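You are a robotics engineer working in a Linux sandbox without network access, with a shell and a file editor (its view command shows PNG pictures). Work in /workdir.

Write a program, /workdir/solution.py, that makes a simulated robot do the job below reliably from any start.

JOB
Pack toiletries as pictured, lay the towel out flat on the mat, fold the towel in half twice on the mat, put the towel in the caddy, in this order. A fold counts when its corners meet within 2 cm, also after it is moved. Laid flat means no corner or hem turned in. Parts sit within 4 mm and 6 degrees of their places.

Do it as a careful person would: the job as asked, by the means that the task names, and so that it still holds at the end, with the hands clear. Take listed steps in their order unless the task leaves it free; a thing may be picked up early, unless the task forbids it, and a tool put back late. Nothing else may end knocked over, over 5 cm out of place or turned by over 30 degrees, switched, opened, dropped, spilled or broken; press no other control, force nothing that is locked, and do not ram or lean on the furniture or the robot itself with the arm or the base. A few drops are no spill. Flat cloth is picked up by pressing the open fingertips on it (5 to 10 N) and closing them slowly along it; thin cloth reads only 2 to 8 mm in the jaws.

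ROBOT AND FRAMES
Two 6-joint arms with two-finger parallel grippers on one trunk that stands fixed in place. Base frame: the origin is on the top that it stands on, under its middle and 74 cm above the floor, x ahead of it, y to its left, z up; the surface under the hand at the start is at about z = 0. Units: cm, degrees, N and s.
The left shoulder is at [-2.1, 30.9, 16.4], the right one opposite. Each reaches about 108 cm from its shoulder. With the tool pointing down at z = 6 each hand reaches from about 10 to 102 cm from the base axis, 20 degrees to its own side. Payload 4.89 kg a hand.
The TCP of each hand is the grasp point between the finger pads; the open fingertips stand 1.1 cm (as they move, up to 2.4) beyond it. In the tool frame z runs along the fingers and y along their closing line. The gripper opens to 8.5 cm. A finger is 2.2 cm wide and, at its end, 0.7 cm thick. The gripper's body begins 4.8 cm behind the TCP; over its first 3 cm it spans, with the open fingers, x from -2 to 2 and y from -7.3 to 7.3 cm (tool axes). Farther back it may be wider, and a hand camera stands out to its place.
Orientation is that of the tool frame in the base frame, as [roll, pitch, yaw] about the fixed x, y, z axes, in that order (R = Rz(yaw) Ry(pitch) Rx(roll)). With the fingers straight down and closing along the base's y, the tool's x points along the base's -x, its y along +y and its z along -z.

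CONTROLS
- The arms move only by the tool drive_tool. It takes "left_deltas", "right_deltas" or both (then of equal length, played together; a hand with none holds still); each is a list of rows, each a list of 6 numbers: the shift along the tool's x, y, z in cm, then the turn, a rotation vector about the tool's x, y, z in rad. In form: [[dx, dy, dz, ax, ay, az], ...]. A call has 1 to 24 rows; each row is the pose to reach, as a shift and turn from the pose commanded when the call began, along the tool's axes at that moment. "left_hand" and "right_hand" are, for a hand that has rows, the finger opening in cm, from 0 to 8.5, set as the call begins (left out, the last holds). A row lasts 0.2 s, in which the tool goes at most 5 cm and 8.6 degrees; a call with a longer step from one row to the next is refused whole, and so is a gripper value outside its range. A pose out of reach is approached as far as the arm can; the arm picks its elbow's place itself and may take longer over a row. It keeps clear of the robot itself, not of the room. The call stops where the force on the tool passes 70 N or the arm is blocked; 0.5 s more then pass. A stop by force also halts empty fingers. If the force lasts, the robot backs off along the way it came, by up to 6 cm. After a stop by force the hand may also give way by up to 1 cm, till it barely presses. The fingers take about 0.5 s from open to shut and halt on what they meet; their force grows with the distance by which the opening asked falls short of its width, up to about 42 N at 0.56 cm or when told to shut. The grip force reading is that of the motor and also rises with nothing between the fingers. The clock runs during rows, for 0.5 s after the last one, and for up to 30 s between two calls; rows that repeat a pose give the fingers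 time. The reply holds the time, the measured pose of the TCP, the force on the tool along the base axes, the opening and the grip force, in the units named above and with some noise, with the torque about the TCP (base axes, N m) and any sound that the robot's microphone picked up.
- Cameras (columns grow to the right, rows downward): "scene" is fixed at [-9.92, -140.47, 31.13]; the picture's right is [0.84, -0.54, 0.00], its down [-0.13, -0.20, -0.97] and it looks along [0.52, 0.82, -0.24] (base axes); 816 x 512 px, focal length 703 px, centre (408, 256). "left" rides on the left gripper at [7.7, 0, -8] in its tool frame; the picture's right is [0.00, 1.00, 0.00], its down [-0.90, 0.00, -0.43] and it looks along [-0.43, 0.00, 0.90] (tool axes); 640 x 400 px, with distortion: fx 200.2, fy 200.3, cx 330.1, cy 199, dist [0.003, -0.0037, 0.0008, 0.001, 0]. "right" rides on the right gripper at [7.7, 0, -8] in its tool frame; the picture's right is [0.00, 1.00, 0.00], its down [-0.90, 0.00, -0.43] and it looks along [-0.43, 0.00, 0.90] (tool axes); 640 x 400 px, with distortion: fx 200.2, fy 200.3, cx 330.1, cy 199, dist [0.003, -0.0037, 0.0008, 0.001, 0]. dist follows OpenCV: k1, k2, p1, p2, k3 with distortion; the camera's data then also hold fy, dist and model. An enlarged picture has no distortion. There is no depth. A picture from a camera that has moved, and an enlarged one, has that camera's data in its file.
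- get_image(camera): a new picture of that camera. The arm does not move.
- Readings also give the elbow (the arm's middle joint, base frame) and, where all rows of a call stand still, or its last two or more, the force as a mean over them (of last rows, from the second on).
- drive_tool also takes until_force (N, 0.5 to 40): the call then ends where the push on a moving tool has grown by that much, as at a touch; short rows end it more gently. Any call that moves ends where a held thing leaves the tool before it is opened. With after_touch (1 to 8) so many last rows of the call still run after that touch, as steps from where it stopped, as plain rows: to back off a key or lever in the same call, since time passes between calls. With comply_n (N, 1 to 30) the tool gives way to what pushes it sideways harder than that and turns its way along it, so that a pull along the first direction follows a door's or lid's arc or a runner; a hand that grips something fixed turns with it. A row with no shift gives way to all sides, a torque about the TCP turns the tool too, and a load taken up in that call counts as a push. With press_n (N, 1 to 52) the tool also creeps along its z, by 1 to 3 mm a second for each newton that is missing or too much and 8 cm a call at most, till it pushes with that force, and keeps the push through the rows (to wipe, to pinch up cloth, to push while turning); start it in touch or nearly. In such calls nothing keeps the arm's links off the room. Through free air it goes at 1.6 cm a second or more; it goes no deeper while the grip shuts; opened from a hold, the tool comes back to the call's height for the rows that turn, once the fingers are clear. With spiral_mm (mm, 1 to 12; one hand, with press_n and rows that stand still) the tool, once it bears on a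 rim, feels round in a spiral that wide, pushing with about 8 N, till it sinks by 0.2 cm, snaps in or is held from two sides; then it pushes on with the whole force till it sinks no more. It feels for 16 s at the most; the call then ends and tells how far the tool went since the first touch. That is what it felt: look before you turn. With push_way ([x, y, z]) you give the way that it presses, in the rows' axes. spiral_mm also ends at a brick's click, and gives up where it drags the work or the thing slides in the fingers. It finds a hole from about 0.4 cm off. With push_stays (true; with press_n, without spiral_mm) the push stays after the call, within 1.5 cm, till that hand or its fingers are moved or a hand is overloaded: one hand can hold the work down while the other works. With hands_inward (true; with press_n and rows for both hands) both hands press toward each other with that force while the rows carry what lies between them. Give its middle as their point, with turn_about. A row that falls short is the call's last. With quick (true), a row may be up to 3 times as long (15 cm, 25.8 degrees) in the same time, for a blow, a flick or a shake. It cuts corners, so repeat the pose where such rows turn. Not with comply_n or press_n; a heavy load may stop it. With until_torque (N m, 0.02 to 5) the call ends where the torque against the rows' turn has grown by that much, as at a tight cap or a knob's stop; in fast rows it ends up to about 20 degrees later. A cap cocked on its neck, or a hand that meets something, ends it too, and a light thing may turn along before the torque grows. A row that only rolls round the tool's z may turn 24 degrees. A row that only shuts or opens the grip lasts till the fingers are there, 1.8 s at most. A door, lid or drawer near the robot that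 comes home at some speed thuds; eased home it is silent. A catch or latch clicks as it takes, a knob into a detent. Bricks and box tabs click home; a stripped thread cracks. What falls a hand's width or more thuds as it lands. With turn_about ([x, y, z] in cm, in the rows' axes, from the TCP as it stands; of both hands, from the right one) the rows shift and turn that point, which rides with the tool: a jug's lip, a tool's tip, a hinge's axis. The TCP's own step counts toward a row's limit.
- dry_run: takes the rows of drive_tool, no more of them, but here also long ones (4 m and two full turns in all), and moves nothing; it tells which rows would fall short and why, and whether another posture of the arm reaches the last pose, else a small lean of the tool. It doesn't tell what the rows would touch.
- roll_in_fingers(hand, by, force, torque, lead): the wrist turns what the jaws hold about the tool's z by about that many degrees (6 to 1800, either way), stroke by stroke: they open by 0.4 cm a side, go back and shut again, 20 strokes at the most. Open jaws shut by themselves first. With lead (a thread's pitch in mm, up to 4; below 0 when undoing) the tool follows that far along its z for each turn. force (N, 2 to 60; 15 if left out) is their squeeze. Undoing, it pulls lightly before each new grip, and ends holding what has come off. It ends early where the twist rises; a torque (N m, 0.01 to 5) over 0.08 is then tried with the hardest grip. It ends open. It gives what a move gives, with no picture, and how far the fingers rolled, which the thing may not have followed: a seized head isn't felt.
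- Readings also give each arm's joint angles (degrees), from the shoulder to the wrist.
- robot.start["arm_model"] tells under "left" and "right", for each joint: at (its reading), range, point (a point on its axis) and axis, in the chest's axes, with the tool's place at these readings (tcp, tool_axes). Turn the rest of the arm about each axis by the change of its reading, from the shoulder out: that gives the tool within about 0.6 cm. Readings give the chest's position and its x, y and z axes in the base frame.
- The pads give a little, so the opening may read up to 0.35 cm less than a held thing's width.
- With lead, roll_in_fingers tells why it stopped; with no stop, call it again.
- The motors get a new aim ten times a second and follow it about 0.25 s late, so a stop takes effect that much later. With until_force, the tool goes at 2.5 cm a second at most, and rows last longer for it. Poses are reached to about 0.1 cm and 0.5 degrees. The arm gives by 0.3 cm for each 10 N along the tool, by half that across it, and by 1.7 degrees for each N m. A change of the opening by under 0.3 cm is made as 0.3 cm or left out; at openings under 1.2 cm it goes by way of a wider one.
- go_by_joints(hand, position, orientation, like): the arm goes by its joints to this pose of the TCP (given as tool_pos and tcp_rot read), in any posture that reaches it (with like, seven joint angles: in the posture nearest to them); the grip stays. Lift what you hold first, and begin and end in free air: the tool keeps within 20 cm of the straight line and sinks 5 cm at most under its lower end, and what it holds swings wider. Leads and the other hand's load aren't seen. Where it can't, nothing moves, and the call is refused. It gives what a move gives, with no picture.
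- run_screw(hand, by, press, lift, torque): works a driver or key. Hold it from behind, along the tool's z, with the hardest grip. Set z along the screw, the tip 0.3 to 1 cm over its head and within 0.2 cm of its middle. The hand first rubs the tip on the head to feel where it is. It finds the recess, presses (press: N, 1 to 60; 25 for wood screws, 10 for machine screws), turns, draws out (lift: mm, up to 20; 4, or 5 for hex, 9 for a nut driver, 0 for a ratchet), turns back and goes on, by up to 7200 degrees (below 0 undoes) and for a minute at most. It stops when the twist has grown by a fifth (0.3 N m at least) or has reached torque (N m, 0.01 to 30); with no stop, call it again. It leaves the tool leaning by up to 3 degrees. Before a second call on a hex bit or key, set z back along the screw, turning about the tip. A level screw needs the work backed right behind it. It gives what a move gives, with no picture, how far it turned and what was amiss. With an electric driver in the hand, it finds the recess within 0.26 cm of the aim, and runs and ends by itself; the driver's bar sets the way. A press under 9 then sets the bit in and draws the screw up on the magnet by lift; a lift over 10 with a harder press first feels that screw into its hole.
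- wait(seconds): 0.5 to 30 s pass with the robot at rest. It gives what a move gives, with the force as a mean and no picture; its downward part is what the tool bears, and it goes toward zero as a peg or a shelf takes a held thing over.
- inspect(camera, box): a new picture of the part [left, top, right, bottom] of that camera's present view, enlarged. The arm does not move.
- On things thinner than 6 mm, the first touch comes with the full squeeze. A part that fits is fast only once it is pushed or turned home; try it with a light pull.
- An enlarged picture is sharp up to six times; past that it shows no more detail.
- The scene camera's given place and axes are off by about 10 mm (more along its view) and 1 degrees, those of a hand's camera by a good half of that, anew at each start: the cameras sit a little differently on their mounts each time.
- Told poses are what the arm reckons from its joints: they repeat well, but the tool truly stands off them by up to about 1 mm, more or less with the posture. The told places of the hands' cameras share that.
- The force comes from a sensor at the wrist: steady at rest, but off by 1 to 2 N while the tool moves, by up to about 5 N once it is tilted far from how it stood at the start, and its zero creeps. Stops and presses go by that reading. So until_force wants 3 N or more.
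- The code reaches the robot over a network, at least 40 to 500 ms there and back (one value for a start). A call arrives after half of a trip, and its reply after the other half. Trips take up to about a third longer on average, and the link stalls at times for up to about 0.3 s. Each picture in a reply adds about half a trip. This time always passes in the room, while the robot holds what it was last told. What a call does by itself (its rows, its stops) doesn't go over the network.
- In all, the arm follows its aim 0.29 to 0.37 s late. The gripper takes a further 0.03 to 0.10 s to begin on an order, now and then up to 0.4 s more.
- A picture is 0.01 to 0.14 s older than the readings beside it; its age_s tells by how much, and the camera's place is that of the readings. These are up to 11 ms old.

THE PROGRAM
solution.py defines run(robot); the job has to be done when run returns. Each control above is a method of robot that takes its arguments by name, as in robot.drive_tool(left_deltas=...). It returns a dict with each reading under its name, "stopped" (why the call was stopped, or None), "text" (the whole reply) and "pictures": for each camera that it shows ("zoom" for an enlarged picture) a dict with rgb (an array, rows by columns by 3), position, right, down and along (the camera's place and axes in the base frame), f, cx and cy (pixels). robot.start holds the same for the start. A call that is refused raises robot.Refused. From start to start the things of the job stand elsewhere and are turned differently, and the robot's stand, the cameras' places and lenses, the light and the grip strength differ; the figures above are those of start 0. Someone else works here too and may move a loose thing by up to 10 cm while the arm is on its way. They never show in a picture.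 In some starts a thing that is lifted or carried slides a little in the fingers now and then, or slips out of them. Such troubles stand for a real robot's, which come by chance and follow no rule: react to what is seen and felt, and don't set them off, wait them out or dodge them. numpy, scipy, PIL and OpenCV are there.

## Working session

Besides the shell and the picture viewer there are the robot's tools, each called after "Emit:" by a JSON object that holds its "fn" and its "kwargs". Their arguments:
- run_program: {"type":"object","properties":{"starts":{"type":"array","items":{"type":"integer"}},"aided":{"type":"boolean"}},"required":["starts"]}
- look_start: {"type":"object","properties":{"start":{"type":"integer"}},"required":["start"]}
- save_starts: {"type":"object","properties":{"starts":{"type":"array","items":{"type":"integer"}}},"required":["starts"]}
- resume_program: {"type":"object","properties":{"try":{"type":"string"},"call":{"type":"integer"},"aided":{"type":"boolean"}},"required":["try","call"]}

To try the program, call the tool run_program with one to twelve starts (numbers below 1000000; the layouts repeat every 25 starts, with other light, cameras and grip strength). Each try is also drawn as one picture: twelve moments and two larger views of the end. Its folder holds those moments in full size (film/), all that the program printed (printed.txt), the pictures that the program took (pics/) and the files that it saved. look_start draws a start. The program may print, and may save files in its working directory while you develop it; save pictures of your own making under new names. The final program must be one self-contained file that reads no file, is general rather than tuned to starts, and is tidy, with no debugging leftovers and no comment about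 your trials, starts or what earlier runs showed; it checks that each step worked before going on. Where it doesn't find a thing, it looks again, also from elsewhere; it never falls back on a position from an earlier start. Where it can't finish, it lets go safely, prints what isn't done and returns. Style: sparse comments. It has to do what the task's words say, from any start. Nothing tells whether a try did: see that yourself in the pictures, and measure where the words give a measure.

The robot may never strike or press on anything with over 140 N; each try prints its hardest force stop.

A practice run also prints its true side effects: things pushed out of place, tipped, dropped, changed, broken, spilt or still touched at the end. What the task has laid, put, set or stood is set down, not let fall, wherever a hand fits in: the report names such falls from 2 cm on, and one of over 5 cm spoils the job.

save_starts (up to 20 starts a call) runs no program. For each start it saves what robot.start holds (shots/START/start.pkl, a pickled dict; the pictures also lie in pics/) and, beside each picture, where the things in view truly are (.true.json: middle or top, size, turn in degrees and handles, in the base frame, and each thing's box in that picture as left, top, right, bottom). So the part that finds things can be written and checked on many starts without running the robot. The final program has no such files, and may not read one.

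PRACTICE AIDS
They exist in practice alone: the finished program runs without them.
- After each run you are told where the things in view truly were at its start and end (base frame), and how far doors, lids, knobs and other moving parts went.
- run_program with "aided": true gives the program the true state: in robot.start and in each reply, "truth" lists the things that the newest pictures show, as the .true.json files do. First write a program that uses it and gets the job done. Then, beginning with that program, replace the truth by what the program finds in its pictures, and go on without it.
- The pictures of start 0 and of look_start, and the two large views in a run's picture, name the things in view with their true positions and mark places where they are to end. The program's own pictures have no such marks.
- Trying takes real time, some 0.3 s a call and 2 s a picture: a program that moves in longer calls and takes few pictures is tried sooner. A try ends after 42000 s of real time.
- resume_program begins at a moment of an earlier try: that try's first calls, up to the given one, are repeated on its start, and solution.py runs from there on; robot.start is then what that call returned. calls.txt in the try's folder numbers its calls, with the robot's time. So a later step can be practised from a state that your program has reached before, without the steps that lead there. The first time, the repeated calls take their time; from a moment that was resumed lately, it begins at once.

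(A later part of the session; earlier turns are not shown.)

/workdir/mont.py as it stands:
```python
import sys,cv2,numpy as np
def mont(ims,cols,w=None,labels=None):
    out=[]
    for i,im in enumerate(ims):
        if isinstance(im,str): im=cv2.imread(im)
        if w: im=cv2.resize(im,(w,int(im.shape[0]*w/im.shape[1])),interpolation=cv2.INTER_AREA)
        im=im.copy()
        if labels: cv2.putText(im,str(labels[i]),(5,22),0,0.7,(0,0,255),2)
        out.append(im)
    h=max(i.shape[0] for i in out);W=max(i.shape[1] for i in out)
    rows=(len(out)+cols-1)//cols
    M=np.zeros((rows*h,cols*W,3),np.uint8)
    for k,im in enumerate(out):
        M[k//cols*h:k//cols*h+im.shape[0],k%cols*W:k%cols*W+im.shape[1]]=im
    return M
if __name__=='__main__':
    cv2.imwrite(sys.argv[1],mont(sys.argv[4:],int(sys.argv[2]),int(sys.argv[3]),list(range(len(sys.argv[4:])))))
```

```bash
cd /workdir && cat > tab2.py <<'E'
import pickle,json,sys,glob,numpy as np
for s in map(int,sys.argv[1:]):
    d=pickle.load(open(f'shots/{s}/start.pkl','rb'))
    T={}
    for f in glob.glob(f'shots/{s}/pics/*.true.json'):
        for t in json.load(open(f))['things']:
            T[t['name']+('_top' if 'top' in t else '')]=t
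    print(f'== {s} L{np.round(d["left_tool_pos"])} R{np.round(d["right_tool_pos"])} jR{d["right_joint angles"][0]} f {d["pictures"]["left"]["f"]} sc{np.round(d["pictures"]["scene"]["position"])}',' | '.join(f"{n[:5]} {T[n].get('centre',T[n].get('top'))[:2]} {T[n].get('yaw')}" for n in ['caddy','soap dish','mat_top','mosquito trap'] if n in T))
    print('   towel',T['towel']['own_corners'],T['towel']['top_z'],T['towel']['lies_open'])
E
python3 tab2.py 12 13 14 15 16 17 18 19 20 21 22 23 24 25 26 27 28 29 50 75; python3 mont.py tmp/m.jpg 4 490 $(for i in 12 13 14 15 16 17 18 19 20 21 22 23 24 25 26 27 28 29 50 75; do echo shots/$i/pics/000_scene.png; done)
```

```text
== 12 L[54. 13. 30.] R[ 65. -43.  27.] jR-14.4 f 200.2 sc[  3.  17. 107.] caddy [36.4, -41.8] -88.0 | soap  [30.2, -18.6] -90.0 | mat_t [38.5, 17.0] -90.0
   towel [[20.7, 54.5, 0.3], [18.6, 10.4, 0.4], [46.0, 8.0, 0.4], [47.7, 51.7, 0.2]] 0.9 1.0
== 13 L[47. -2. 26.] R[ 21. -92.  25.] jR-88.6 f 200.2 sc[  -8. -140.   44.] caddy [34.4, -92.1] -85.0 | soap  [31.5, -68.5] -90.0 | mat_t [38.5, -33.0] -90.0 | mosqu [47.0, 4.6] -89.0
   towel [[19.1, 2.9, 0.6], [17.1, -41.0, 0.4], [44.6, -42.6, 0.4], [45.1, 0.7, 0.1]] 1.4 1.0
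== 14 L[38. -5. 32.] R[ 21. -92.  25.] jR-88.4 f 200.2 sc[  1. -43. 110.] caddy [33.2, -91.1] -89.0 | soap  [31.5, -68.5] -90.0 | mat_t [38.5, -33.0] -90.0 | mosqu [47.0, 4.5] -90.0
   towel [[23.7, 5.0, 0.8], [16.6, -38.5, 0.3], [43.6, -44.0, 0.4], [50.4, -0.5, 0.3]] 0.8 1.0
== 15 L[47. -9. 31.] R[ 44. -46.  29.] jR-26.1 f 200.2 sc[  7. -52. 113.] caddy [33.6, -93.3] -90.0 | soap  [31.8, -69.6] -92.0 | mat_t [38.5, -33.0] -90.0 | mosqu [47.0, 4.5] -90.0
   towel [[21.8, 3.3, 0.7], [19.0, -40.7, 0.4], [46.4, -43.4, 0.4], [48.7, -0.3, 0.3]] 0.9 1.0
== 16 L[58. 23. 26.] R[ 56. -24.  30.] jR4.8 f 200.2 sc[  7.   5. 112.] caddy [36.0, -41.6] -90.0 | soap  [31.5, -18.5] -90.0 | mat_t [38.5, 17.0] -90.0 | mosqu [47.0, 54.5] -90.0
   towel [[26.7, 53.2, 0.3], [22.6, 9.3, 0.4], [50.0, 5.8, 0.4], [53.2, 49.7, 0.9]] 1.0 1.0
== 17 L[47. -9. 33.] R[ 40. -51.  33.] jR-37.3 f 200.2 sc[   6. -105.   97.] caddy [34.6, -91.5] -93.0 | soap  [31.5, -68.5] -90.0 | mat_t [38.5, -33.0] -90.0 | mosqu [46.2, 6.6] -98.0
   towel [[19.5, 3.6, 0.7], [20.9, -40.5, 0.4], [48.5, -40.1, 0.4], [45.4, 1.9, 1.4]] 1.4 1.0
== 18 L[55. 13. 29.] R[ 63. -38.  35.] jR-9.6 f 200.2 sc[ -20. -107.  145.] caddy [35.5, -42.8] -89.0 | soap  [31.5, -18.5] -90.0 | mat_t [38.5, 17.0] -90.0
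   towel [[27.9, 51.5, 0.3], [26.2, 7.5, 0.4], [53.8, 5.9, 0.4], [54.6, 49.0, 1.9]] 1.9 1.0
== 19 L[67. 30. 28.] R[ 51. -23.  32.] jR7.0 f 200.2 sc[-40.  83. 149.] caddy [36.5, -37.1] -92.0 | soap  [22.2, -14.2] -87.0 | mat_t [38.5, 22.0] -90.0 | mosqu [47.0, 59.5] -90.0
   towel [[17.9, 53.5, 0.3], [27.9, 11.3, 0.4], [54.9, 16.2, 0.4], [44.6, 54.8, 2.0]] 2.4 1.0
== 20 L[38. -6. 33.] R[ 21. -92.  34.] jR-88.5 f 200.2 sc[-19. -34. 140.] caddy [26.9, -92.2] -95.0 | soap  [31.5, -68.5] -90.0 | mat_t [38.5, -33.0] -90.0 | mosqu [47.0, 4.5] -90.0
   towel [[18.9, 1.6, 0.6], [17.9, -42.5, 0.4], [45.4, -44.2, 0.4], [46.3, -0.2, 0.3]] 0.8 1.0
== 21 L[63. -2. 25.] R[ 21. -92.  33.] jR-88.4 f 200.2 sc[  18. -141.   68.] caddy [31.5, -92.5] -88.0 | soap  [28.0, -69.1] -87.0 | mat_t [38.5, -33.0] -90.0 | mosqu [47.0, 4.5] -90.0
   towel [[20.0, 1.6, 0.7], [19.4, -42.5, 0.4], [46.9, -44.0, 0.4], [47.5, -0.2, 0.7]] 0.8 1.0
== 22 L[64.  9. 26.] R[ 65. -28.  26.] jR0.4 f 200.2 sc[  -9. -117.   86.] caddy [33.6, -51.5] -89.0 | soap  [27.7, -28.7] -88.0 | mat_t [38.5, 7.0] -90.0 | mosqu [46.9, 44.6] -91.0
   towel [[24.6, 42.9, 0.8], [23.2, -1.1, 0.4], [50.7, -3.1, 0.4], [50.7, 39.8, 1.3]] 1.4 1.0
== 23 L[65. 18. 26.] R[ 65. -42.  32.] jR-13.0 f 200.2 sc[  8. -22. 110.] caddy [36.0, -43.1] -91.0 | soap  [31.5, -18.5] -90.0 | mat_t [38.5, 17.0] -90.0
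   towel [[16.9, 50.5, 0.4], [22.3, 6.8, 0.4], [49.8, 9.3, 0.4], [43.9, 52.7, 0.1]] 0.9 1.0
== 24 L[47. -9. 29.] R[ 21. -91.  32.] jR-88.4 f 200.2 sc[-9. -2. 83.] caddy [34.4, -61.9] -93.0 | soap  [29.7, -38.5] -90.0 | mat_t [38.5, -3.0] -90.0
   towel [[23.9, 33.9, 0.9], [24.3, -10.3, 0.4], [51.9, -10.5, 0.4], [49.6, 30.0, 0.4]] 1.9 1.0
== 25 L[38. -6. 31.] R[ 21. -92.  30.] jR-88.6 f 200.2 sc[  1. -44. 110.] caddy [29.4, -91.4] -90.0 | soap  [29.2, -68.5] -92.0 | mat_t [38.5, -33.0] -90.0 | mosqu [47.0, 4.5] -90.0
   towel [[21.3, 3.8, 0.3], [17.3, -40.1, 0.5], [44.6, -43.6, 0.4], [48.3, -0.3, 0.3]] 0.7 1.0
== 26 L[56. -2. 32.] R[ 21. -92.  29.] jR-88.5 f 200.2 sc[ -7. -37. 148.] caddy [33.5, -93.0] -91.0 | soap  [27.1, -69.8] -86.0 | mat_t [38.5, -33.0] -90.0 | mosqu [47.0, 4.5] -90.0
   towel [[19.5, 1.7, 0.7], [19.1, -42.4, 0.4], [46.7, -43.8, 0.4], [46.9, -0.2, 0.3]] 0.8 1.0
== 27 L[38. -6. 28.] R[ 34. -50.  31.] jR-43.7 f 200.2 sc[-13. -92.  74.] caddy [32.4, -62.6] -88.0 | soap  [29.8, -39.4] -90.0 | mat_t [38.5, -3.0] -90.0
   towel [[29.3, 35.7, 0.7], [20.0, -7.4, 0.4], [46.8, -14.0, 0.4], [54.9, 29.1, 1.0]] 1.1 1.0
== 28 L[61. 25. 25.] R[ 61. -36.  34.] jR-8.0 f 200.2 sc[  6.  22. 107.] caddy [36.1, -41.2] -90.0 | soap  [32.0, -18.7] -90.0 | mat_t [38.5, 17.0] -90.0 | mosqu [46.6, 55.4] -94.0
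   towel [[21.7, 51.1, 1.0], [26.3, 7.3, 0.4], [53.8, 9.3, 0.4], [48.1, 50.4, 0.3]] 1.8 1.0
== 29 L[56.  1. 32.] R[ 49. -41.  29.] jR-17.2 f 200.2 sc[  7. -20. 112.] caddy [35.3, -51.2] -92.0 | soap  [31.5, -28.5] -90.0 | mat_t [38.5, 7.0] -90.0
   towel [[20.4, 43.8, 0.5], [18.2, -0.3, 0.4], [45.7, -2.5, 0.4], [47.0, 40.6, 0.1]] 1.3 1.0
== 50 L[56. -3. 30.] R[ 21. -91.  27.] jR-88.4 f 200.2 sc[-12. -22. 144.] caddy [29.3, -91.4] -90.0 | soap  [29.2, -68.5] -92.0 | mat_t [38.5, -33.0] -90.0 | mosqu [47.0, 4.5] -90.0
   towel [[21.3, 3.8, 0.3], [17.3, -40.1, 0.5], [44.6, -43.6, 0.4], [48.3, -0.3, 0.3]] 0.7 1.0
== 75 L[47. -1. 29.] R[ 21. -93.  27.] jR-88.6 f 200.2 sc[ -8. -29. 144.] caddy [29.4, -91.4] -90.0 | soap  [29.2, -68.5] -92.0 | mat_t [38.5, -33.0] -90.0 | mosqu [47.0, 4.5] -90.0
   towel [[21.3, 3.8, 0.3], [17.3, -40.1, 0.5], [44.6, -43.6, 0.4], [48.3, -0.3, 0.3]] 0.7 1.0
```

View /workdir/tmp/m.jpg

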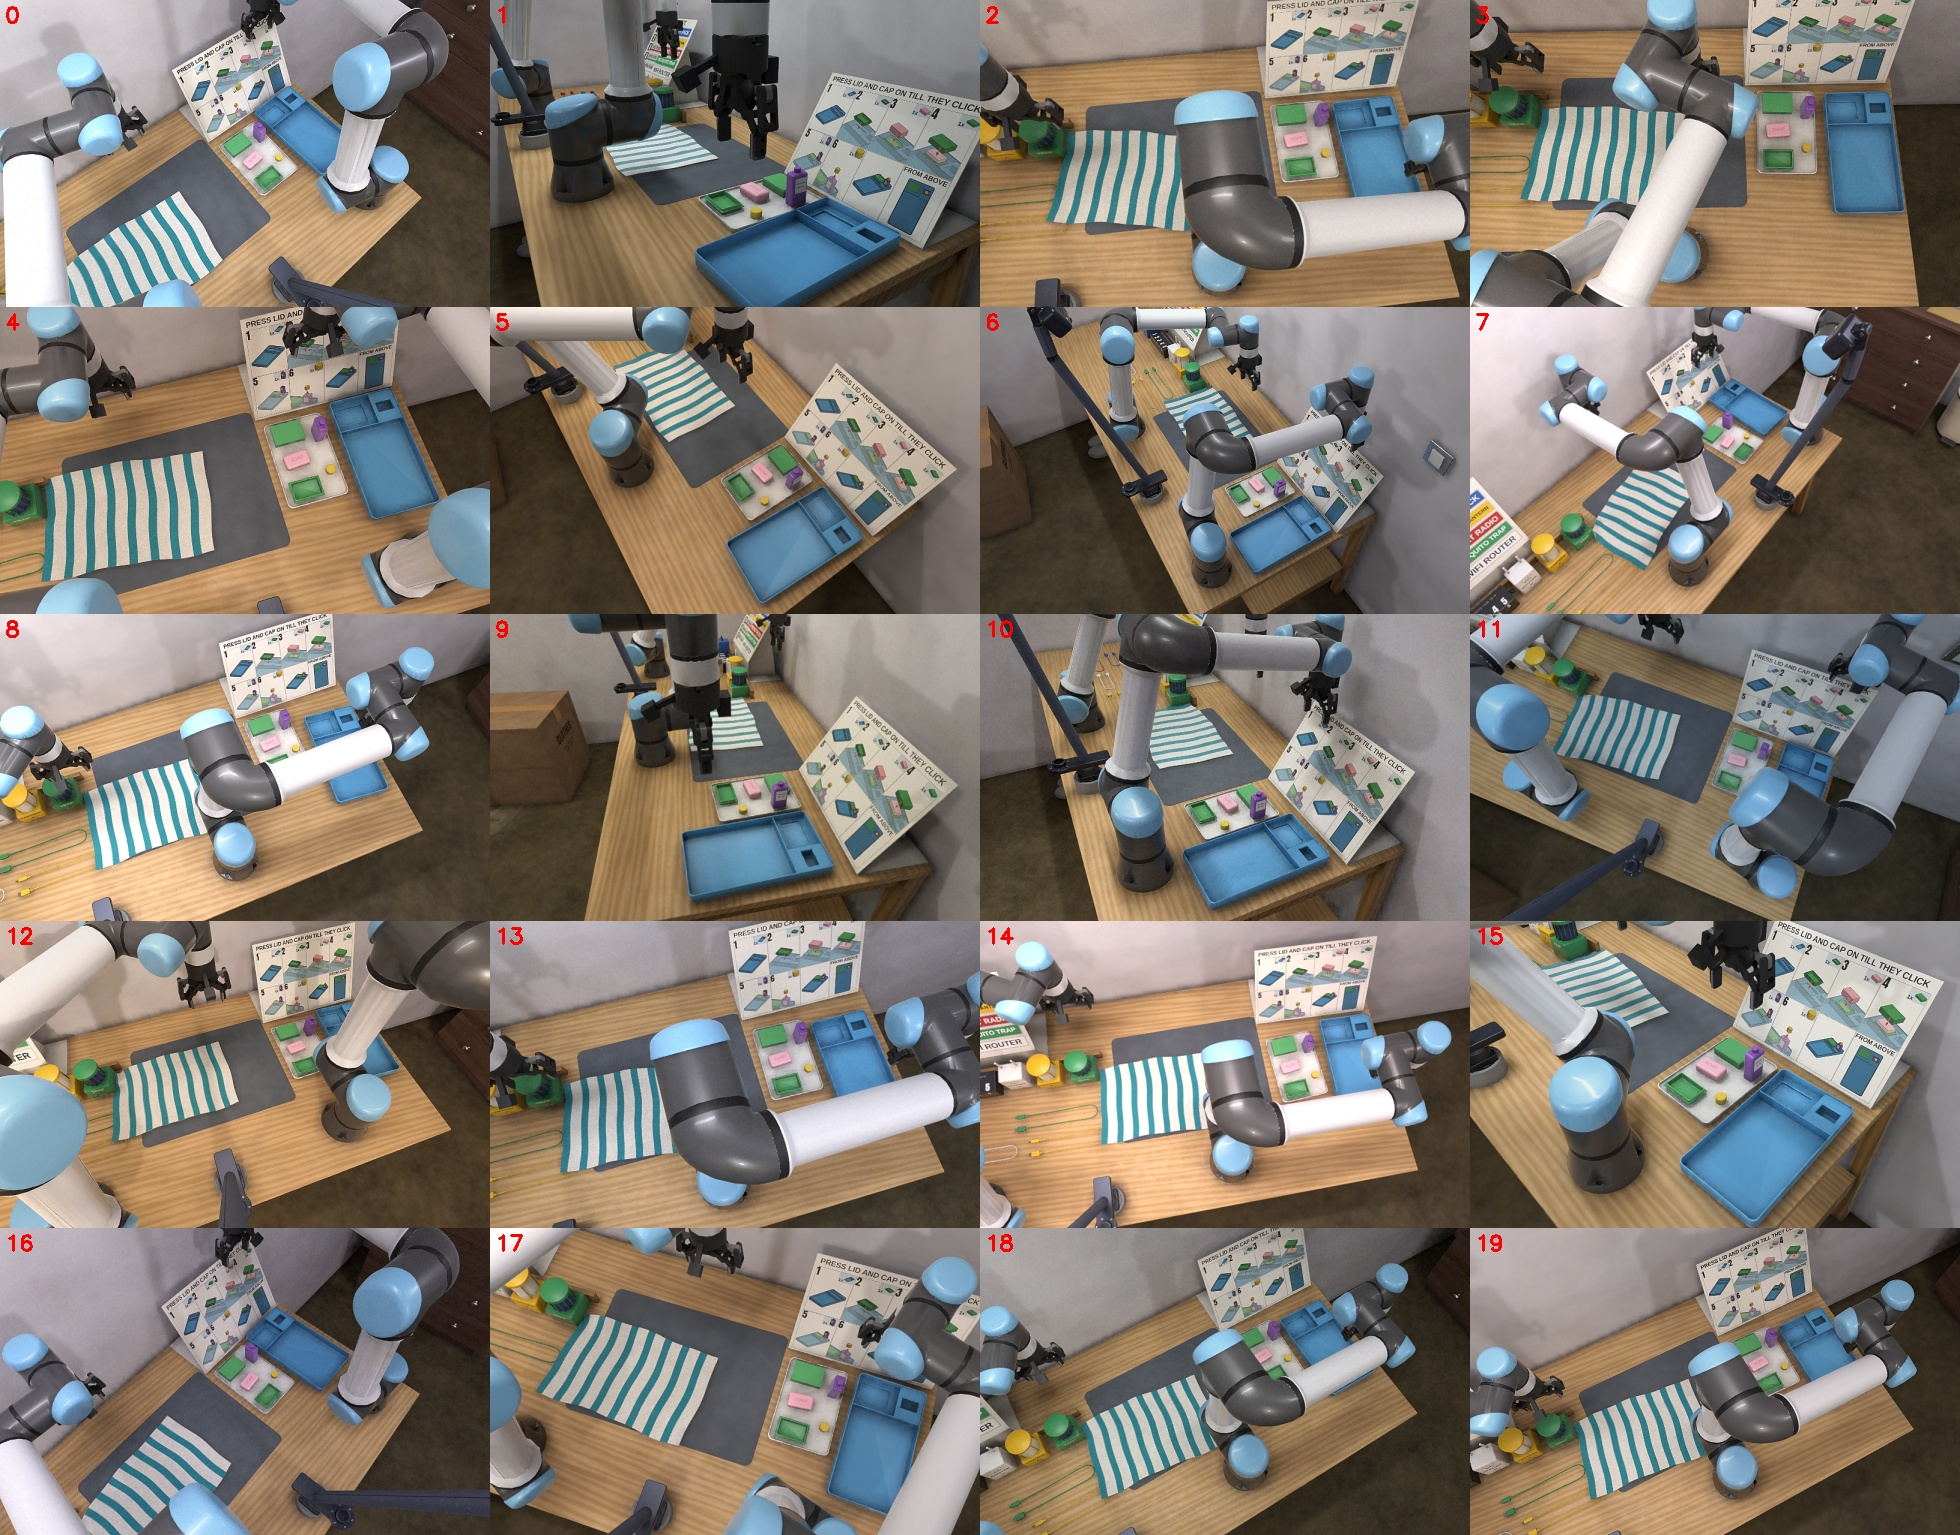

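```bash
cd /workdir && cat > lib0.py <<'E'
import numpy as np, cv2, time, pickle
from scipy.spatial.transform import Rotation as Rot, Slerp

def down(yaw=0.0, pitch=0.0):
    """Fingers down; yaw about base z; pitch about the tool's y."""
    return Rot.from_euler('z', yaw, degrees=True).as_matrix() @ np.diag([-1.0, 1.0, -1.0]) @ Rot.from_euler('y', pitch, degrees=True).as_matrix()

class Bot:
    def __init__(s, robot):
        s.r = robot; s.st = dict(robot.start); s.n = 0
    def upd(s, rep):
        s.st.update({k: v for k, v in rep.items() if k != 'pictures'}); return rep
    def pos(s, h): return np.array(s.st[h + '_tool_pos'], float)
    def R(s, h): return Rot.from_euler('xyz', s.st[h + '_tcp_rot'], degrees=True).as_matrix()
    def F(s, h): return np.array(s.st[h + '_contact_force'], float)
    def line(s, p0, R0, p1, R1, step=4.5, ang=8.0, n=None):
        rv = Rot.from_matrix(R0.T @ R1).as_rotvec()
        if n is None:
            n = max(1, int(np.ceil(np.linalg.norm(p1 - p0) / step)), int(np.ceil(np.degrees(np.linalg.norm(rv)) / ang)))
        return [(p0 + (p1 - p0) * k / n, R0 @ Rot.from_rotvec(rv * k / n).as_matrix()) for k in range(1, n + 1)]
    def play(s, paths, grip=None, **kw):
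        n = max(len(p) for p in paths.values())
        paths = {h: list(p) + [p[-1]] * (n - len(p)) for h, p in paths.items()}
        for i in range(0, n, 24):
            a = dict(kw)
            for h, p in paths.items():
                p0, R0 = (s.pos(h), s.R(h)) if i == 0 else p[i - 1]
                a[h + '_deltas'] = [[*map(float, R0.T @ (q - p0)), *map(float, Rot.from_matrix(R0.T @ R).as_rotvec())] for q, R in p[i:i + 24]]
                if grip is not None and i == 0:
                    g = grip.get(h) if isinstance(grip, dict) else grip
                    if g is not None: a[h + '_hand'] = float(g)
            rep = s.upd(s.r.drive_tool(**a))
            if rep['stopped']: break
        return rep
    def go(s, h, p=None, R=None, grip=None, step=4.5, ang=8.0, hold=0, **kw):
        p = s.pos(h) if p is None else np.array(p, float)
        R = s.R(h) if R is None else R
        path = s.line(s.pos(h), s.R(h), p, R, step, ang)
        return s.play({h: path + [path[-1]] * hold}, grip, **kw)
    def still(s, h, n=2, grip=None, **kw):
        a = {h + '_deltas': [[0.0] * 6] * n}
        if grip is not None: a[h + '_hand'] = float(grip)
        return s.upd(s.r.drive_tool(**a, **kw))
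    def show(s, h, tag=''):
        print(f"{tag} t={s.st['time_s']} p={s.st[h+'_tool_pos']} r={s.st[h+'_tcp_rot']} F={s.st[h+'_contact_force']} M={s.st[h+'_moment']} o={s.st[h+'_opening']} g={s.st[h+'_grip_force']} stop={s.st['stopped']}")
    def pic(s, cam, name=None, box=None):
        rep = s.r.get_image(camera=cam) if box is None else s.r.inspect(camera=cam, box=[int(v) for v in box])
        p = rep['pictures'][cam if box is None else 'zoom']
        s.truth = rep.get('truth')
        if name:
            pickle.dump(dict(pic=p, truth=rep.get('truth'), st={k: v for k, v in s.st.items() if k not in ('pictures',)}), open(name + '.pkl', 'wb'))
            cv2.imwrite(name + '.png', p['rgb'][..., ::-1])
        return p
E
cat > exp1.py <<'E'
def run(robot):
    b = Bot(robot)
    tr = robot.start['truth']
    print(type(tr), str(tr)[:300])
    things = tr['things'] if isinstance(tr, dict) else tr
    cad = [t for t in things if t['name']=='caddy' and 'centre' in t][0]['centre']
    t=time.time()
    rep = b.go('right', [36, cad[1]+8, 28], down(0, -20))
    print(time.time()-t, rep.keys(), rep['pictures'].keys()); print(rep['text'])
    t=time.time()
    rep = robot.get_image(camera='right'); print(time.time()-t, rep.keys(), rep['text'])
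    rep = robot.inspect(camera='right', box=[160,100,480,300]); print(time.time()-t, rep.keys(), rep['text'], {k:(v if k!='rgb' else v.shape) for k,v in rep['pictures']['zoom'].items()})
    b.go('right', [45, cad[1]+8, 32], down(0, -30))
    b.pic('right','card')
    b.pic('right','cardz',[220,100,440,280])
    b.go('right', [42, cad[1]+10, 22], down(0, 25))
    b.pic('right','top')
    b.pic('right','topz',[130,100,530,350])
    b.go('right', [44, cad[1], 14], down(0, 0))
    b.pic('right','cad')
    b.pic('right','cadz',[230,100,430,260])
    b.go('right', [34, cad[1]+22, 14], down(0, 0))
    b.pic('right','tray')
    b.pic('right','trayz',[230,80,430,240])
    print(robot.dry_run(right_deltas=[[0,0,5,0,0,0],[20,0,5,0,0,0],[30,0,5,0,0,0]]))
    t=time.time()
    print(robot.wait(seconds=10)['text']); print(time.time()-t)
E
cat lib0.py exp1.py > solution.py
```

```text
(no output)
```

Emit:
{"fn": "run_program", "kwargs": {"starts": [4], "aided": true}}

```text
start 4: the program ran to its end; ended at 27 s after 17 calls; force stops 0; side effects: none; picture: runs/004_start4/film.png
truly, at the start (base frame, cm): caddy middle [35.3, -51.2, 1.6], turned -92.0 degrees; soap dish middle [31.5, -28.5, 1.3], turned -90.0 degrees; pink soap middle [40.0, -28.5, 1.6], turned -85.0 degrees; travel shampoo middle [46.0, -36.6, 5.1], turned 0.0 degrees; soap dish lid middle [48.3, -28.5, 1.5], turned -90.0 degrees; shampoo cap middle [35.0, -36.6, 1.3], turned 90.0 degrees; towel middle [33.2, 20.2, 0.4], its own corners [[20.4, 43.8, 0.5], [18.2, -0.3, 0.4], [45.7, -2.5, 0.4], [47.0, 40.6, 0.1]], 100% lying open; mat top [38.5, 7.0, 0.2], turned -90.0 degrees; caddy top [30.6, -51.0, 0.4], turned -92.0 degrees; caddy leaflet middle [64.6, -42.0, 13.3], turned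 -90.0 degrees; white toiletry tray middle [40.0, -31.0, 0.6], turned -90.0 degrees
truly, at the end (base frame, cm): caddy middle [35.3, -51.2, 1.6], turned -92.0 degrees; soap dish middle [31.5, -28.5, 1.3], turned -90.0 degrees; pink soap middle [40.0, -28.5, 1.6], turned -85.0 degrees; travel shampoo middle [46.0, -36.6, 5.1], turned 0.0 degrees; soap dish lid middle [48.3, -28.5, 1.5], turned -90.0 degrees; shampoo cap middle [35.0, -36.6, 1.3], turned 90.0 degrees; towel middle [33.2, 20.2, 0.4], its own corners [[20.4, 43.8, 0.5], [18.2, -0.3, 0.4], [45.7, -2.5, 0.4], [47.0, 40.6, 0.1]], 100% lying open; mat top [38.5, 7.0, 0.2], turned -90.0 degrees; caddy top [30.6, -51.0, 0.4], turned -92.0 degrees; white toiletry tray middle [40.0, -31.0, 0.6], turned -90.0 degrees; caddy leaflet middle [64.6, -42.0, 13.3], turned -90.0 degrees
ure reaches the last pose from here)", 'right hand would fall short': "row 2, 3 (row 2: the arm would meet the robot's body; short by 10.5 cm and 0.0 degrees; no clear posture reaches the last pose from here)", 'truth': [{'name': 'caddy', 'centre': [35.3, -51.2, 1.6], 'size': [19.0, 35.0, 3.2], 'yaw': -92.0, 'tilt': 0, 'foot_top_z': [0.0, 3.2]}, {'name': 'soap dish', 'centre': [31.5, -28.5, 1.3], 'size': [8.7, 5.9, 1.7], 'yaw': -90.0, 'tilt': 0, 'foot_top_z': [0.4, 2.1]}, {'name': 'pink soap', 'centre': [40.0, -28.5, 1.6], 'size': [7.0, 4.2, 2.4], 'yaw': -85.0, 'tilt': 0, 'foot_top_z': [0.4, 2.8]}, {'name': 'travel shampoo', 'centre': [46.0, -36.6, 5.1], 'size': [4.4, 2.8, 9.3], 'yaw': 0.0, 'tilt': 0, 'foot_top_z': [0.4, 9.7]}, {'name': 'soap dish lid', 'centre': [48.3, -28.5, 1.5], 'size': [8.7, 5.9, 2.1], 'yaw': -90.0, 'tilt': 0, 'foot_top_z': [0.4, 2.5]}, {'name': 'shampoo cap', 'centre': [35.0, -36.6, 1.3], 'size': [2.6, 2.6, 1.8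], 'yaw': 90.0, 'tilt': 0, 'foot_top_z': [0.4, 2.2]}, {'name': 'towel', 'centre': [33.2, 20.2, 0.4], 'corners': [[18.2, -0.3, 0.4], [45.7, -2.5, 0.4], [47.0, 40.6, 0.1], [20.4, 43.8, 0.5]], 'top_z': 1.3, 'own_corners': [[20.4, 43.8, 0.5], [18.2, -0.3, 0.4], [45.7, -2.5, 0.4], [47.0, 40.6, 0.1]], 'lies_open': 1.0}, {'name': 'mat', 'top': [38.5, 7.0, 0.2], 'size': [55.0, 40.0], 'yaw': -90.0}, {'name': 'caddy', 'top': [30.6, -51.0, 0.4], 'size': [18.4, 25.0], 'yaw': -92.0}, {'name': 'white toiletry tray', 'centre': [40.0, -31.0, 0.6], 'size': [17.0, 25.0, 1.1], 'yaw': -90.0, 'tilt': 0, 'foot_top_z': [0.0, 1.1]}, {'name': 'caddy leaflet', 'centre': [64.6, -42.0, 13.3], 'size': [42.0, 19.3, 26.5], 'yaw': -90.0, 'tilt': 0, 'foot_top_z': [0.0, 26.5]}], 'pictures': {}}
time_s: 26.5
left_tool_pos: [47.46, -1.08, 24.25]
left_tcp_rot: [180.0, 0.0, -179.9]
left_contact_force: [0.1, -0.1, -0.1]
left_mean force: [0.07, 0.05, 0.01]
left_moment: [0.02, 0.02, 0.01]
left_opening: 8.52
left_grip_force: 0.0
left_joint angles: [33.2, 13.8, 0.0, 89.8, 103.6, 90.0, 33.2]
left_elbow: [14.11, 35.88, 57.69]
right_tool_pos: [33.97, -29.27, 13.89]
right_tcp_rot: [-179.9, 0.2, -179.7]
right_contact_force: [-0.7, -0.2, -0.7]
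right_mean force: [-0.75, -0.34, -0.49]
right_moment: [0.03, -0.12, -0.02]
right_opening: 8.52
right_grip_force: 0.1
right_joint angles: [-1.3, -24.7, 0.0, 140.3, 115.8, 90.1, -1.6]
right_elbow: [-11.68, -40.9, 54.99]
chest position: [0.01, -0.01, 16.39]
chest axes: [[1.0, 0.0, 0.0], [0.0, 1.0, 0.0], [0.0, 0.0, 1.0]]
6.1394782066345215
```

```bash
cd /workdir && ls runs/004_start4 runs/004_start4/* | head -70 && cut -c1-900 runs/004_start4/printed.txt | head -40; cat runs/004_start4/calls.txt | cut -c1-200
```

```text
runs/004_start4/cad.pkl
runs/004_start4/cad.png
runs/004_start4/cadz.pkl
runs/004_start4/cadz.png
runs/004_start4/calls.txt
runs/004_start4/card.pkl
runs/004_start4/card.png
runs/004_start4/cardz.pkl
runs/004_start4/cardz.png
runs/004_start4/film.png
runs/004_start4/printed.txt
runs/004_start4/solution.py
runs/004_start4/top.pkl
runs/004_start4/top.png
runs/004_start4/topz.pkl
runs/004_start4/topz.png
runs/004_start4/tray.pkl
runs/004_start4/tray.png
runs/004_start4/trayz.pkl
runs/004_start4/trayz.png

runs/004_start4:
cad.pkl
cad.png
cadz.pkl
cadz.png
calls.txt
card.pkl
card.png
cardz.pkl
cardz.png
film
film.png
pics
printed.txt
solution.py
top.pkl
top.png
topz.pkl
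topz.png
tray.pkl
tray.png
trayz.pkl
trayz.png

runs/004_start4/film:
00_0s.png
01_0s.png
02_5s.png
03_5s.png
04_5s.png
05_11s.png
06_11s.png
07_27s.png
08_27s.png
09_27s.png
10_27s.png
11_27s.png

runs/004_start4/pics:
000_left.json
000_left.png
000_right.json
000_right.png
000_scene.json
000_scene.png
002_right.json
002_right.png
003_zoom.json
003_zoom.png
<class 'list'> [{'name': 'caddy', 'centre': [35.3, -51.2, 1.6], 'size': [19.0, 35.0, 3.2], 'yaw': -92.0, 'tilt': 0, 'foot_top_z': [0.0, 3.2]}, {'name': 'soap dish', 'centre': [31.5, -28.5, 1.3], 'size': [8.7, 5.9, 1.7], 'yaw': -90.0, 'tilt': 0, 'foot_top_z': [0.4, 2.1]}, {'name': 'pink soap', 'centre': [40.0, -28.
0.9860515594482422 dict_keys(['stopped', 'text', 'time_s', 'left_tool_pos', 'left_tcp_rot', 'left_contact_force', 'left_moment', 'left_opening', 'left_grip_force', 'left_joint angles', 'left_elbow', 'right_tool_pos', 'right_tcp_rot', 'right_contact_force', 'right_moment', 'right_opening', 'right_grip_force', 'right_joint angles', 'right_elbow', "right joints allow a turn about the tool's z of", 'chest position', 'chest axes', 'truth', 'pictures']) dict_keys([])
time_s: 1.4
left_tool_pos: [47.45, -1.08, 24.25]
left_tcp_rot: [180.0, 0.0, -180.0]
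left_contact_force: [0.0, 0.0, -0.1]
left_moment: [0.0, 0.0, 0.01]
left_opening: 8.52
left_grip_force: 0.1
left_joint angles: [33.2, 13.8, 0.0, 89.8, 103.6, 90.0, 33.2]
left_elbow: [14.11, 35.88, 57.69]
right_tool_pos: [35.96, -43.2, 27.99]
right_tcp_rot: [-179.8, 20.2, 180.0]
right_contact_force: [0.2, -0.8, 0.1]
right_moment: [0.11, 0.03, 0.02]
right_opening: 8.52
right_grip_force: 0.1
right_joint angles: [-41.2, -48.3, 0.0, 133.4, 100.7, 77.0, -39.5]
right_elbow: [-17.43, -20.6, 44.69]
right joints allow a turn about the tool's z of: [210.0, -130.0]
chest position: [0.01, -0.01, 16.39]
chest axes: [[1.0, 0.0, 0.0], [0.0, 1.0, 0.0], [0.0, 0.0, 1.0]]
0.6809380054473877 dict_keys(['stopped', 'text', 'taken', 'truth', 'pictures']) taken
1.320845127105713 dict_keys(['stopped', 'text', '1.98 times; it has an f, cx and cy of its own', 'truth', 'pictures']) 1.98 times; it has an f, cx and cy of its own {'position': array([ 26.16, -43.09,  32.96]), 'right': array([-3.1e-03,  1.0e+00,  1.0e-04]), 'down': array([0.7015, 0.0021, 0.7127]), 'along': array([ 0.7127,  0.0023, -0.7015]), 'f': 396.5, 'cx': 340.9, 'cy': 196.7, 'age_s': 0.042, 'rgb': (397, 640, 3)}
{'stopped': None, 'text': "right hand would fall short: row 2, 3 (row 2: the arm would meet the robot's body; short by 10.5 cm and 0.0 degrees; no clear posture reaches the last pose from here)", 'right hand would fall short': "row 2, 3 (row 2: the arm would meet the robot's body; short by 10.5 cm and 0.0 degrees; no clear posture reaches the last pose from here)", 'truth': [{'name': 'caddy', 'centre': [35.3, -51.2, 1.6], 'size': [19.0, 35.0, 3.2], 'yaw': -92.0, 'tilt': 0, 'foot_top_z': [0.0, 3.2]}, {'name': 'soap dish', 'centre': [31.5, -28.5, 1.3], 'size': [8.7, 5.9, 1.7], 'yaw': -90.0, 'tilt': 0, 'foot_top_z': [0.4, 2.1]},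 {'name': 'pink soap', 'centre': [40.0, -28.5, 1.6], 'size': [7.0, 4.2, 2.4], 'yaw': -85.0, 'tilt': 0, 'foot_top_z': [0.4, 2.8]}, {'name': 'travel shampoo', 'centre': [46.0, -36.6, 5.1], 'size': [4.4, 2.8, 9.3], 'yaw': 0.0, 'tilt': 0, 'foot_top_z': [0.4, 9.7]}, {'nam
time_s: 26.5
left_tool_pos: [47.46, -1.08, 24.25]
left_tcp_rot: [180.0, 0.0, -179.9]
left_contact_force: [0.1, -0.1, -0.1]
left_mean force: [0.07, 0.05, 0.01]
left_moment: [0.02, 0.02, 0.01]
left_opening: 8.52
left_grip_force: 0.0
left_joint angles: [33.2, 13.8, 0.0, 89.8, 103.6, 90.0, 33.2]
left_elbow: [14.11, 35.88, 57.69]
right_tool_pos: [33.97, -29.27, 13.89]
right_tcp_rot: [-179.9, 0.2, -179.7]
right_contact_force: [-0.7, -0.2, -0.7]
right_mean force: [-0.75, -0.34, -0.49]
right_moment: [0.03, -0.12, -0.02]
1 1.4 s drive_tool
2 1.8 s get_image
3 2.4 s inspect
4 4.2 s drive_tool
5 4.5 s get_image
6 5.1 s inspect
7 7.7 s drive_tool
8 8.2 s get_image
9 8.8 s inspect
10 10.8 s drive_tool
11 11.2 s get_image
12 11.7 s inspect
13 14.1 s drive_tool
14 14.5 s get_image
15 15.1 s inspect
16 15.7 s dry_run
17 26.5 s wait
```

```bash
cd /workdir && R=runs/004_start4; python3 mont.py tmp/m.jpg 2 900 $R/cardz.png $R/topz.png $R/cadz.png $R/trayz.png
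```

```text
(no output)
```

View /workdir/tmp/m.jpg

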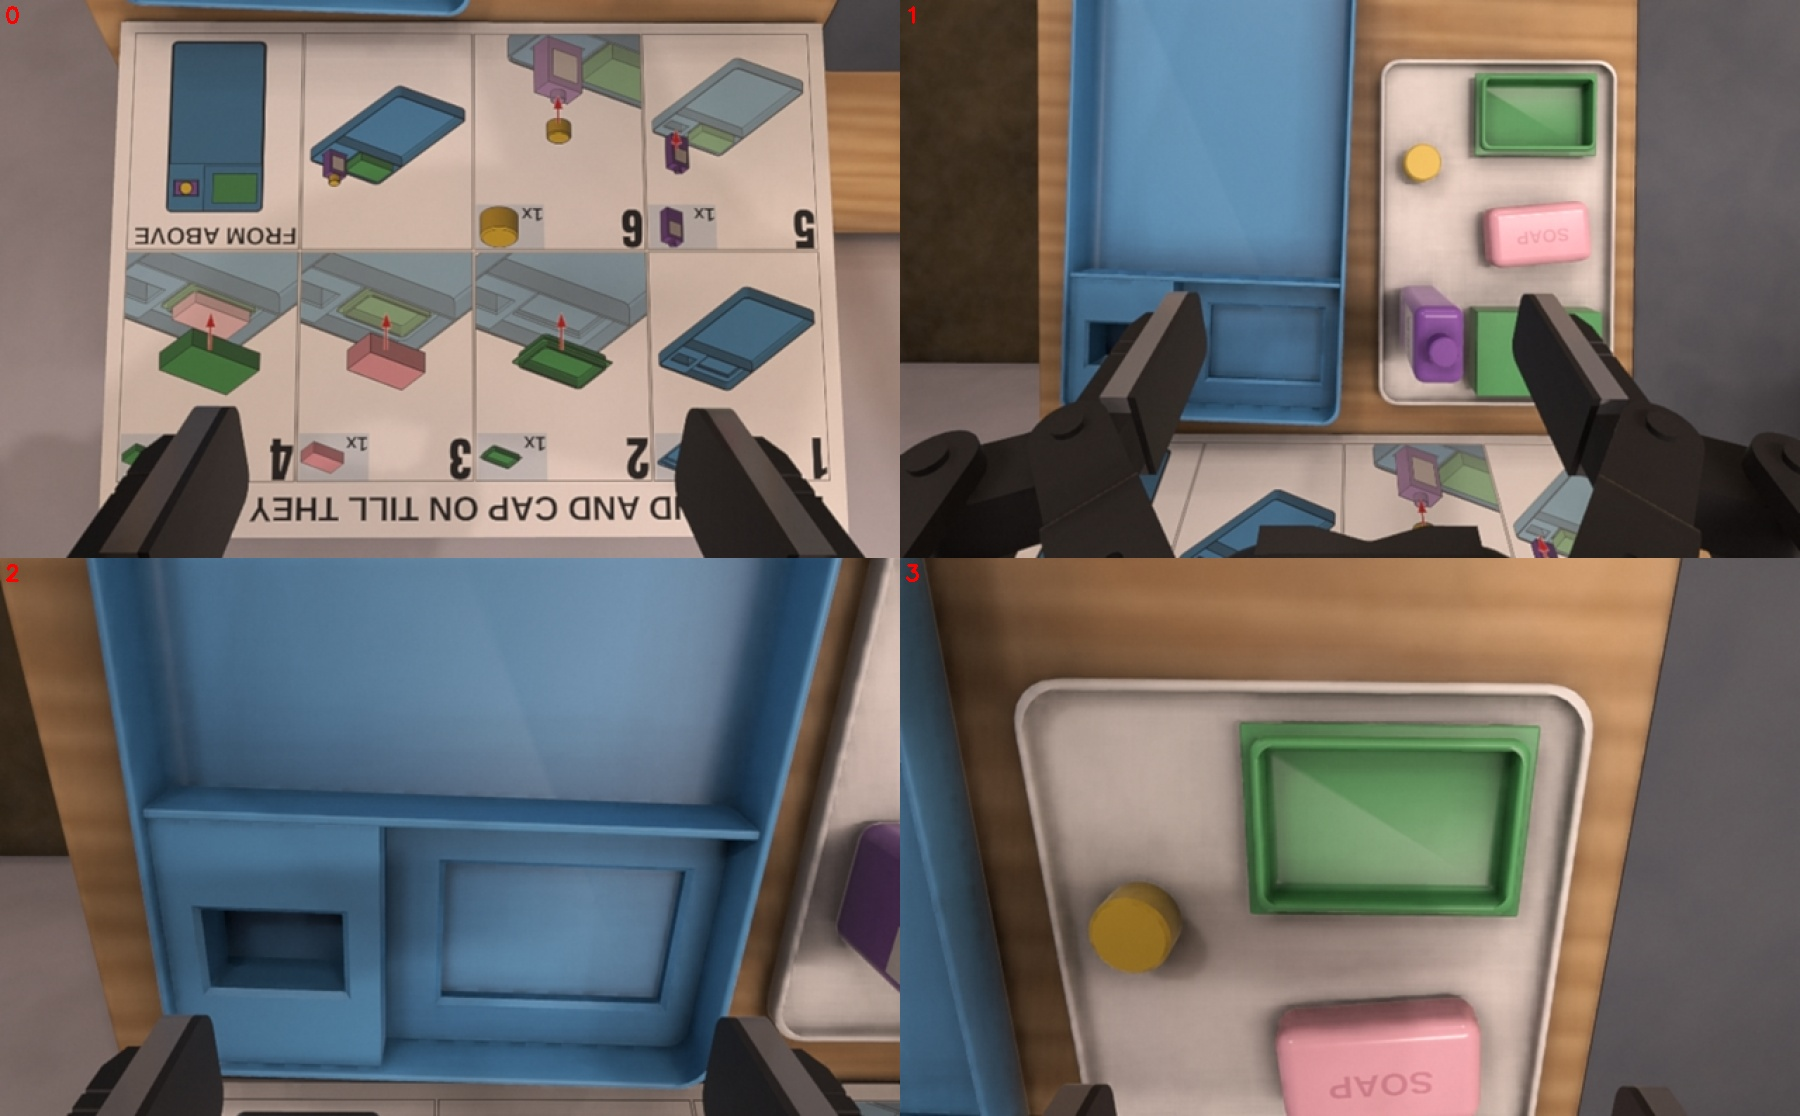

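```bash
cd /workdir && cat >> lib0.py <<'E'

def thing(b, name, key='centre'):
    return [t for t in b.st['truth'] if t['name'] == name and key in t][0]
def corners(b, tag=None):
    t = thing(b, 'towel')
    if tag: print('  towel', tag, t['own_corners'], 'top', t['top_z'], 'open', t['lies_open'], 'c', t['centre'], {k:v for k,v in t.items() if k not in ('own_corners','top_z','lies_open','centre','name','corners','box')})
    return np.array(t['own_corners'])
def proj(p, X):
    d = np.asarray(X, float) - p['position']
    z = d @ p['along']
    return np.stack([p['cx'] + p['f'] * (d @ p['right']) / z, p['cy'] + p['f'] * (d @ p['down']) / z], -1), z
def watch(b, name, X, size=30, cam='scene'):
    if cam == 'scene': p = b.r.start['pictures']['scene']
    else:
        p = dict(b.r.start['pictures'][cam]); R = b.R(cam)
        p.update(position=b.pos(cam) + R @ [7.7, 0, -8], right=R @ [0, 1, 0], down=R @ [-.902, 0, -.4315], along=R @ [-.4315, 0, .902])
    (u, v), z = proj(p, X)
    H, W = p['rgb'].shape[:2]
    w = min(W / 2, size * p['f'] / z); h = w * H / W
    u = np.clip(u, w, W - w); v = np.clip(v, h, H - h)
    b.n += 1
    return b.pic(cam, f'w{b.n:02d}_{name}', [u - w, v - h, u + w, v + h])
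E
cat > exp1.py <<'E'
def pinch(b, h, xy, R, op=4.0, f=7):
    b.go(h, [*xy, 8], R, grip=op)
    b.go(h, [*xy, 4], R)
    b.go(h, [*xy, 1], R, step=0.4, until_force=4); b.show(h, 'touch')
    b.still(h, 10, grip=0, press_n=f); b.show(h, 'shut'); print(b.st['text'][-300:])
def run(robot):
    b = Bot(robot)
    c = corners(b, 'start')
    b.go('left', [30, 30, 30], down(0))
    b.go('left', [24, 14, 14], down(-35, -30))
    m = (c[1] + c[2]) / 2
    R = down(0)
    pinch(b, 'right', m[:2] + [0, 3], R)
    watch(b, 'shut', b.pos('right'), 10, 'left')
    corners(b, 'shut')
    b.go('right', b.pos('right') + [0, 0, 2], R, step=1); b.show('right', 'lift')
    watch(b, 'lift', b.pos('right'), 14, 'left')
    corners(b, 'lift')
    b.go('right', b.pos('right') + [6, -13, 0], R, step=1); b.show('right', 'drag')
    watch(b, 'drag', b.pos('right'), 18, 'left')
    watch(b, 'drag', [38, 12, 0], 40)
    corners(b, 'drag')
    b.go('right', b.pos('right') + [0, 0, -1.5], R, step=1)
    b.still('right', 3, grip=4)
    b.go('right', b.pos('right') + [0, 0, 10], R)
    watch(b, 'rel', [38, 12, 0], 40)
    c = corners(b, 'rel')
    m = (c[1] + c[2]) / 2
    pinch(b, 'right', m[:2] + [0, 2.5], R)
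    b.go('left', [20, 14, 25], down(0, -10))
    p0 = b.pos('right'); e = (c[0] + c[3]) / 2 + [0, -2.5, 3.5]
    for k in range(1, 7):
        path = []
        for a in np.linspace(k - 1, k, 7)[1:] / 6 * np.pi:
            path.append((p0 + (e - p0) * (1 - np.cos(a)) / 2 + [0, 0, 13 * np.sin(a)], R))
        b.play({'right': path}); b.show('right', 'arc')
        watch(b, 'arc', [38, 12, 0], 40)
        corners(b, 'arc')
    b.still('right', 3, grip=4)
    b.go('right', b.pos('right') + [0, 0, 10], R)
    b.go('right', b.pos('right') + [0, -30, 10], R)
    watch(b, 'rel', [38, 12, 0], 40)
    watch(b, 'rel', [38, 17, 0], 25, 'left')
    corners(b, 'rel')
E
cat lib0.py exp1.py > solution.py
cat > last.sh <<'E'
#!/bin/bash
R=$(ls -d runs/* | tail -1); cut -c1-${3:-260} $R/printed.txt; python3 mont.py tmp/m.jpg ${1:-4} ${2:-480} $R/w*.png; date
E
chmod +x last.sh
```

```text
(no output)
```

Emit:
{"fn": "run_program", "kwargs": {"starts": [4], "aided": true}}

```text
start 4: the program ran to its end; ended at 64 s after 38 calls; force stops 0; side effects: none; picture: runs/005_start4/film.png
truly, at the start (base frame, cm): caddy middle [35.3, -51.2, 1.6], turned -92.0 degrees; soap dish middle [31.5, -28.5, 1.3], turned -90.0 degrees; pink soap middle [40.0, -28.5, 1.6], turned -85.0 degrees; travel shampoo middle [46.0, -36.6, 5.1], turned 0.0 degrees; soap dish lid middle [48.3, -28.5, 1.5], turned -90.0 degrees; shampoo cap middle [35.0, -36.6, 1.3], turned 90.0 degrees; towel middle [33.2, 20.2, 0.4], its own corners [[20.4, 43.8, 0.5], [18.2, -0.3, 0.4], [45.7, -2.5, 0.4], [47.0, 40.6, 0.1]], 100% lying open; mat top [38.5, 7.0, 0.2], turned -90.0 degrees; caddy top [30.6, -51.0, 0.4], turned -92.0 degrees; caddy leaflet middle [64.6, -42.0, 13.3], turned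 -90.0 degrees; white toiletry tray middle [40.0, -31.0, 0.6], turned -90.0 degrees
truly, at the end (base frame, cm): caddy middle [35.3, -51.2, 1.6], turned -92.0 degrees; soap dish middle [31.5, -28.5, 1.3], turned -90.0 degrees; pink soap middle [40.0, -28.5, 1.6], turned -85.0 degrees; travel shampoo middle [46.0, -36.6, 5.1], turned 0.0 degrees; soap dish lid middle [48.3, -28.5, 1.5], turned -90.0 degrees; shampoo cap middle [35.0, -36.6, 1.3], turned 90.0 degrees; towel middle [35.6, 16.8, 1.1], its own corners [[21.1, 26.8, 0.5], [35.2, 15.0, 3.0], [46.6, 18.3, 1.6], [48.1, 28.0, 0.4]], 46% lying open; mat top [38.5, 7.0, 0.2], turned -90.0 degrees; caddy top [30.6, -51.0, 0.4], turned -92.0 degrees; white toiletry tray middle [40.0, -31.0, 0.6], turned -90.0 degrees; yellow lead middle [22.5, 50.3, 0.2]
6] {}
  towel rel [[20.7, 27.8, 0.5], [25.2, -16.0, 0.4], [51.4, -13.3, 0.4], [47.6, 29.5, 0.4]] top 1.4 open 0.98 c [36.4, 6.5, 0.5] {}
touch t=34.3 p=[38.33, -12.13, 2.76] r=[-179.9, 0.0, 179.8] F=[-1.4, 0.6, 2.7] M=[-0.11, -0.13, -0.01] o=4.0 g=0.0 stop=stopped in row 6 (right hand): the force on the tool changed by as much as was asked; the commanded pose now lies on the row's line, as far along as the tool got
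shut t=38.8 p=[38.33, -12.09, 2.87] r=[179.7, 0.2, -179.7] F=[0.7, -0.6, 6.5] M=[-0.02, -0.04, 0.0] o=0.44 g=36.0 stop=None
g: 0.44
right_grip_force: 36.0
right_joint angles: [24.9, 10.8, 0.0, 131.8, 142.9, 89.8, 24.7]
right_elbow: [12.9, -38.0, 58.2]
right joints allow a turn about the tool's z of: [150.0, -200.0]
chest position: [0.01, -0.01, 16.39]
chest axes: [[1.0, 0.0, 0.0001], [0.0, 1.0, 0.0], [-0.0001, 0.0, 1.0]]
arc t=43.2 p=[38.05, -9.52, 9.2] r=[-179.9, -0.3, 179.8] F=[0.5, 0.3, -0.9] M=[0.0, 0.05, 0.02] o=0.44 g=35.3 stop=None
  towel arc [[21.1, 26.8, 0.5], [29.7, -15.5, 0.4], [45.6, -14.1, 0.4], [48.1, 28.0, 0.4]] top 8.2 open 0.88 c [36.5, 5.8, 1.3] {}
arc t=46.0 p=[37.23, -2.48, 14.31] r=[-179.9, -0.1, 179.9] F=[-0.3, 0.1, 1.2] M=[0.04, -0.07, 0.03] o=0.4 g=36.1 stop=None
  towel arc [[21.1, 26.8, 0.5], [36.7, -5.5, 3.4], [38.3, -6.9, 5.3], [48.1, 28.0, 0.4]] top 13.4 open 0.73 c [36.4, 7.4, 2.6] {}
arc t=48.8 p=[36.23, 7.0, 16.39] r=[-179.8, -0.1, 179.9] F=[-0.1, 0.2, 0.0] M=[-0.01, -0.03, 0.04] o=0.4 g=35.3 stop=None
  towel arc [[21.1, 26.8, 0.5], [37.7, 2.4, 6.5], [41.8, 3.6, 5.9], [48.1, 28.0, 0.4]] top 15.4 open 0.56 c [36.0, 10.9, 3.4] {}
arc t=51.6 p=[35.24, 16.53, 14.97] r=[179.8, 0.3, -179.9] F=[-0.7, 0.3, -0.1] M=[-0.03, -0.11, 0.05] o=0.4 g=35.9 stop=None
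  towel arc [[21.1, 26.8, 0.5], [35.8, 10.4, 5.6], [42.1, 12.3, 5.5], [48.1, 28.0, 0.4]] top 14.0 open 0.49 c [35.7, 14.8, 3.1] {}
arc t=54.1 p=[34.64, 21.61, 12.25] r=[-179.8, -0.2, -179.9] F=[-0.1, -0.2, -0.3] M=[0.03, -0.04, 0.03] o=0.44 g=35.5 stop=None
  towel arc [[21.1, 26.8, 0.5], [35.4, 14.3, 4.1], [44.5, 18.7, 3.9], [48.1, 28.0, 0.4]] top 11.3 open 0.46 c [35.6, 16.8, 2.3] {}
arc t=55.9 p=[34.65, 21.59, 12.26] r=[-179.8, -0.2, -179.9] F=[-0.3, -0.4, -0.2] M=[0.07, -0.07, 0.03] o=0.44 g=35.9 stop=None
  towel arc [[21.1, 26.8, 0.5], [35.4, 14.3, 4.1], [44.8, 18.9, 4.2], [48.1, 28.0, 0.4]] top 11.3 open 0.46 c [35.6, 16.8, 2.3] {}
  towel rel [[21.1, 26.8, 0.5], [35.2, 15.0, 3.0], [46.6, 18.3, 1.6], [48.1, 28.0, 0.4]] top 6.3 open 0.46 c [35.6, 16.8, 1.1] {}
```

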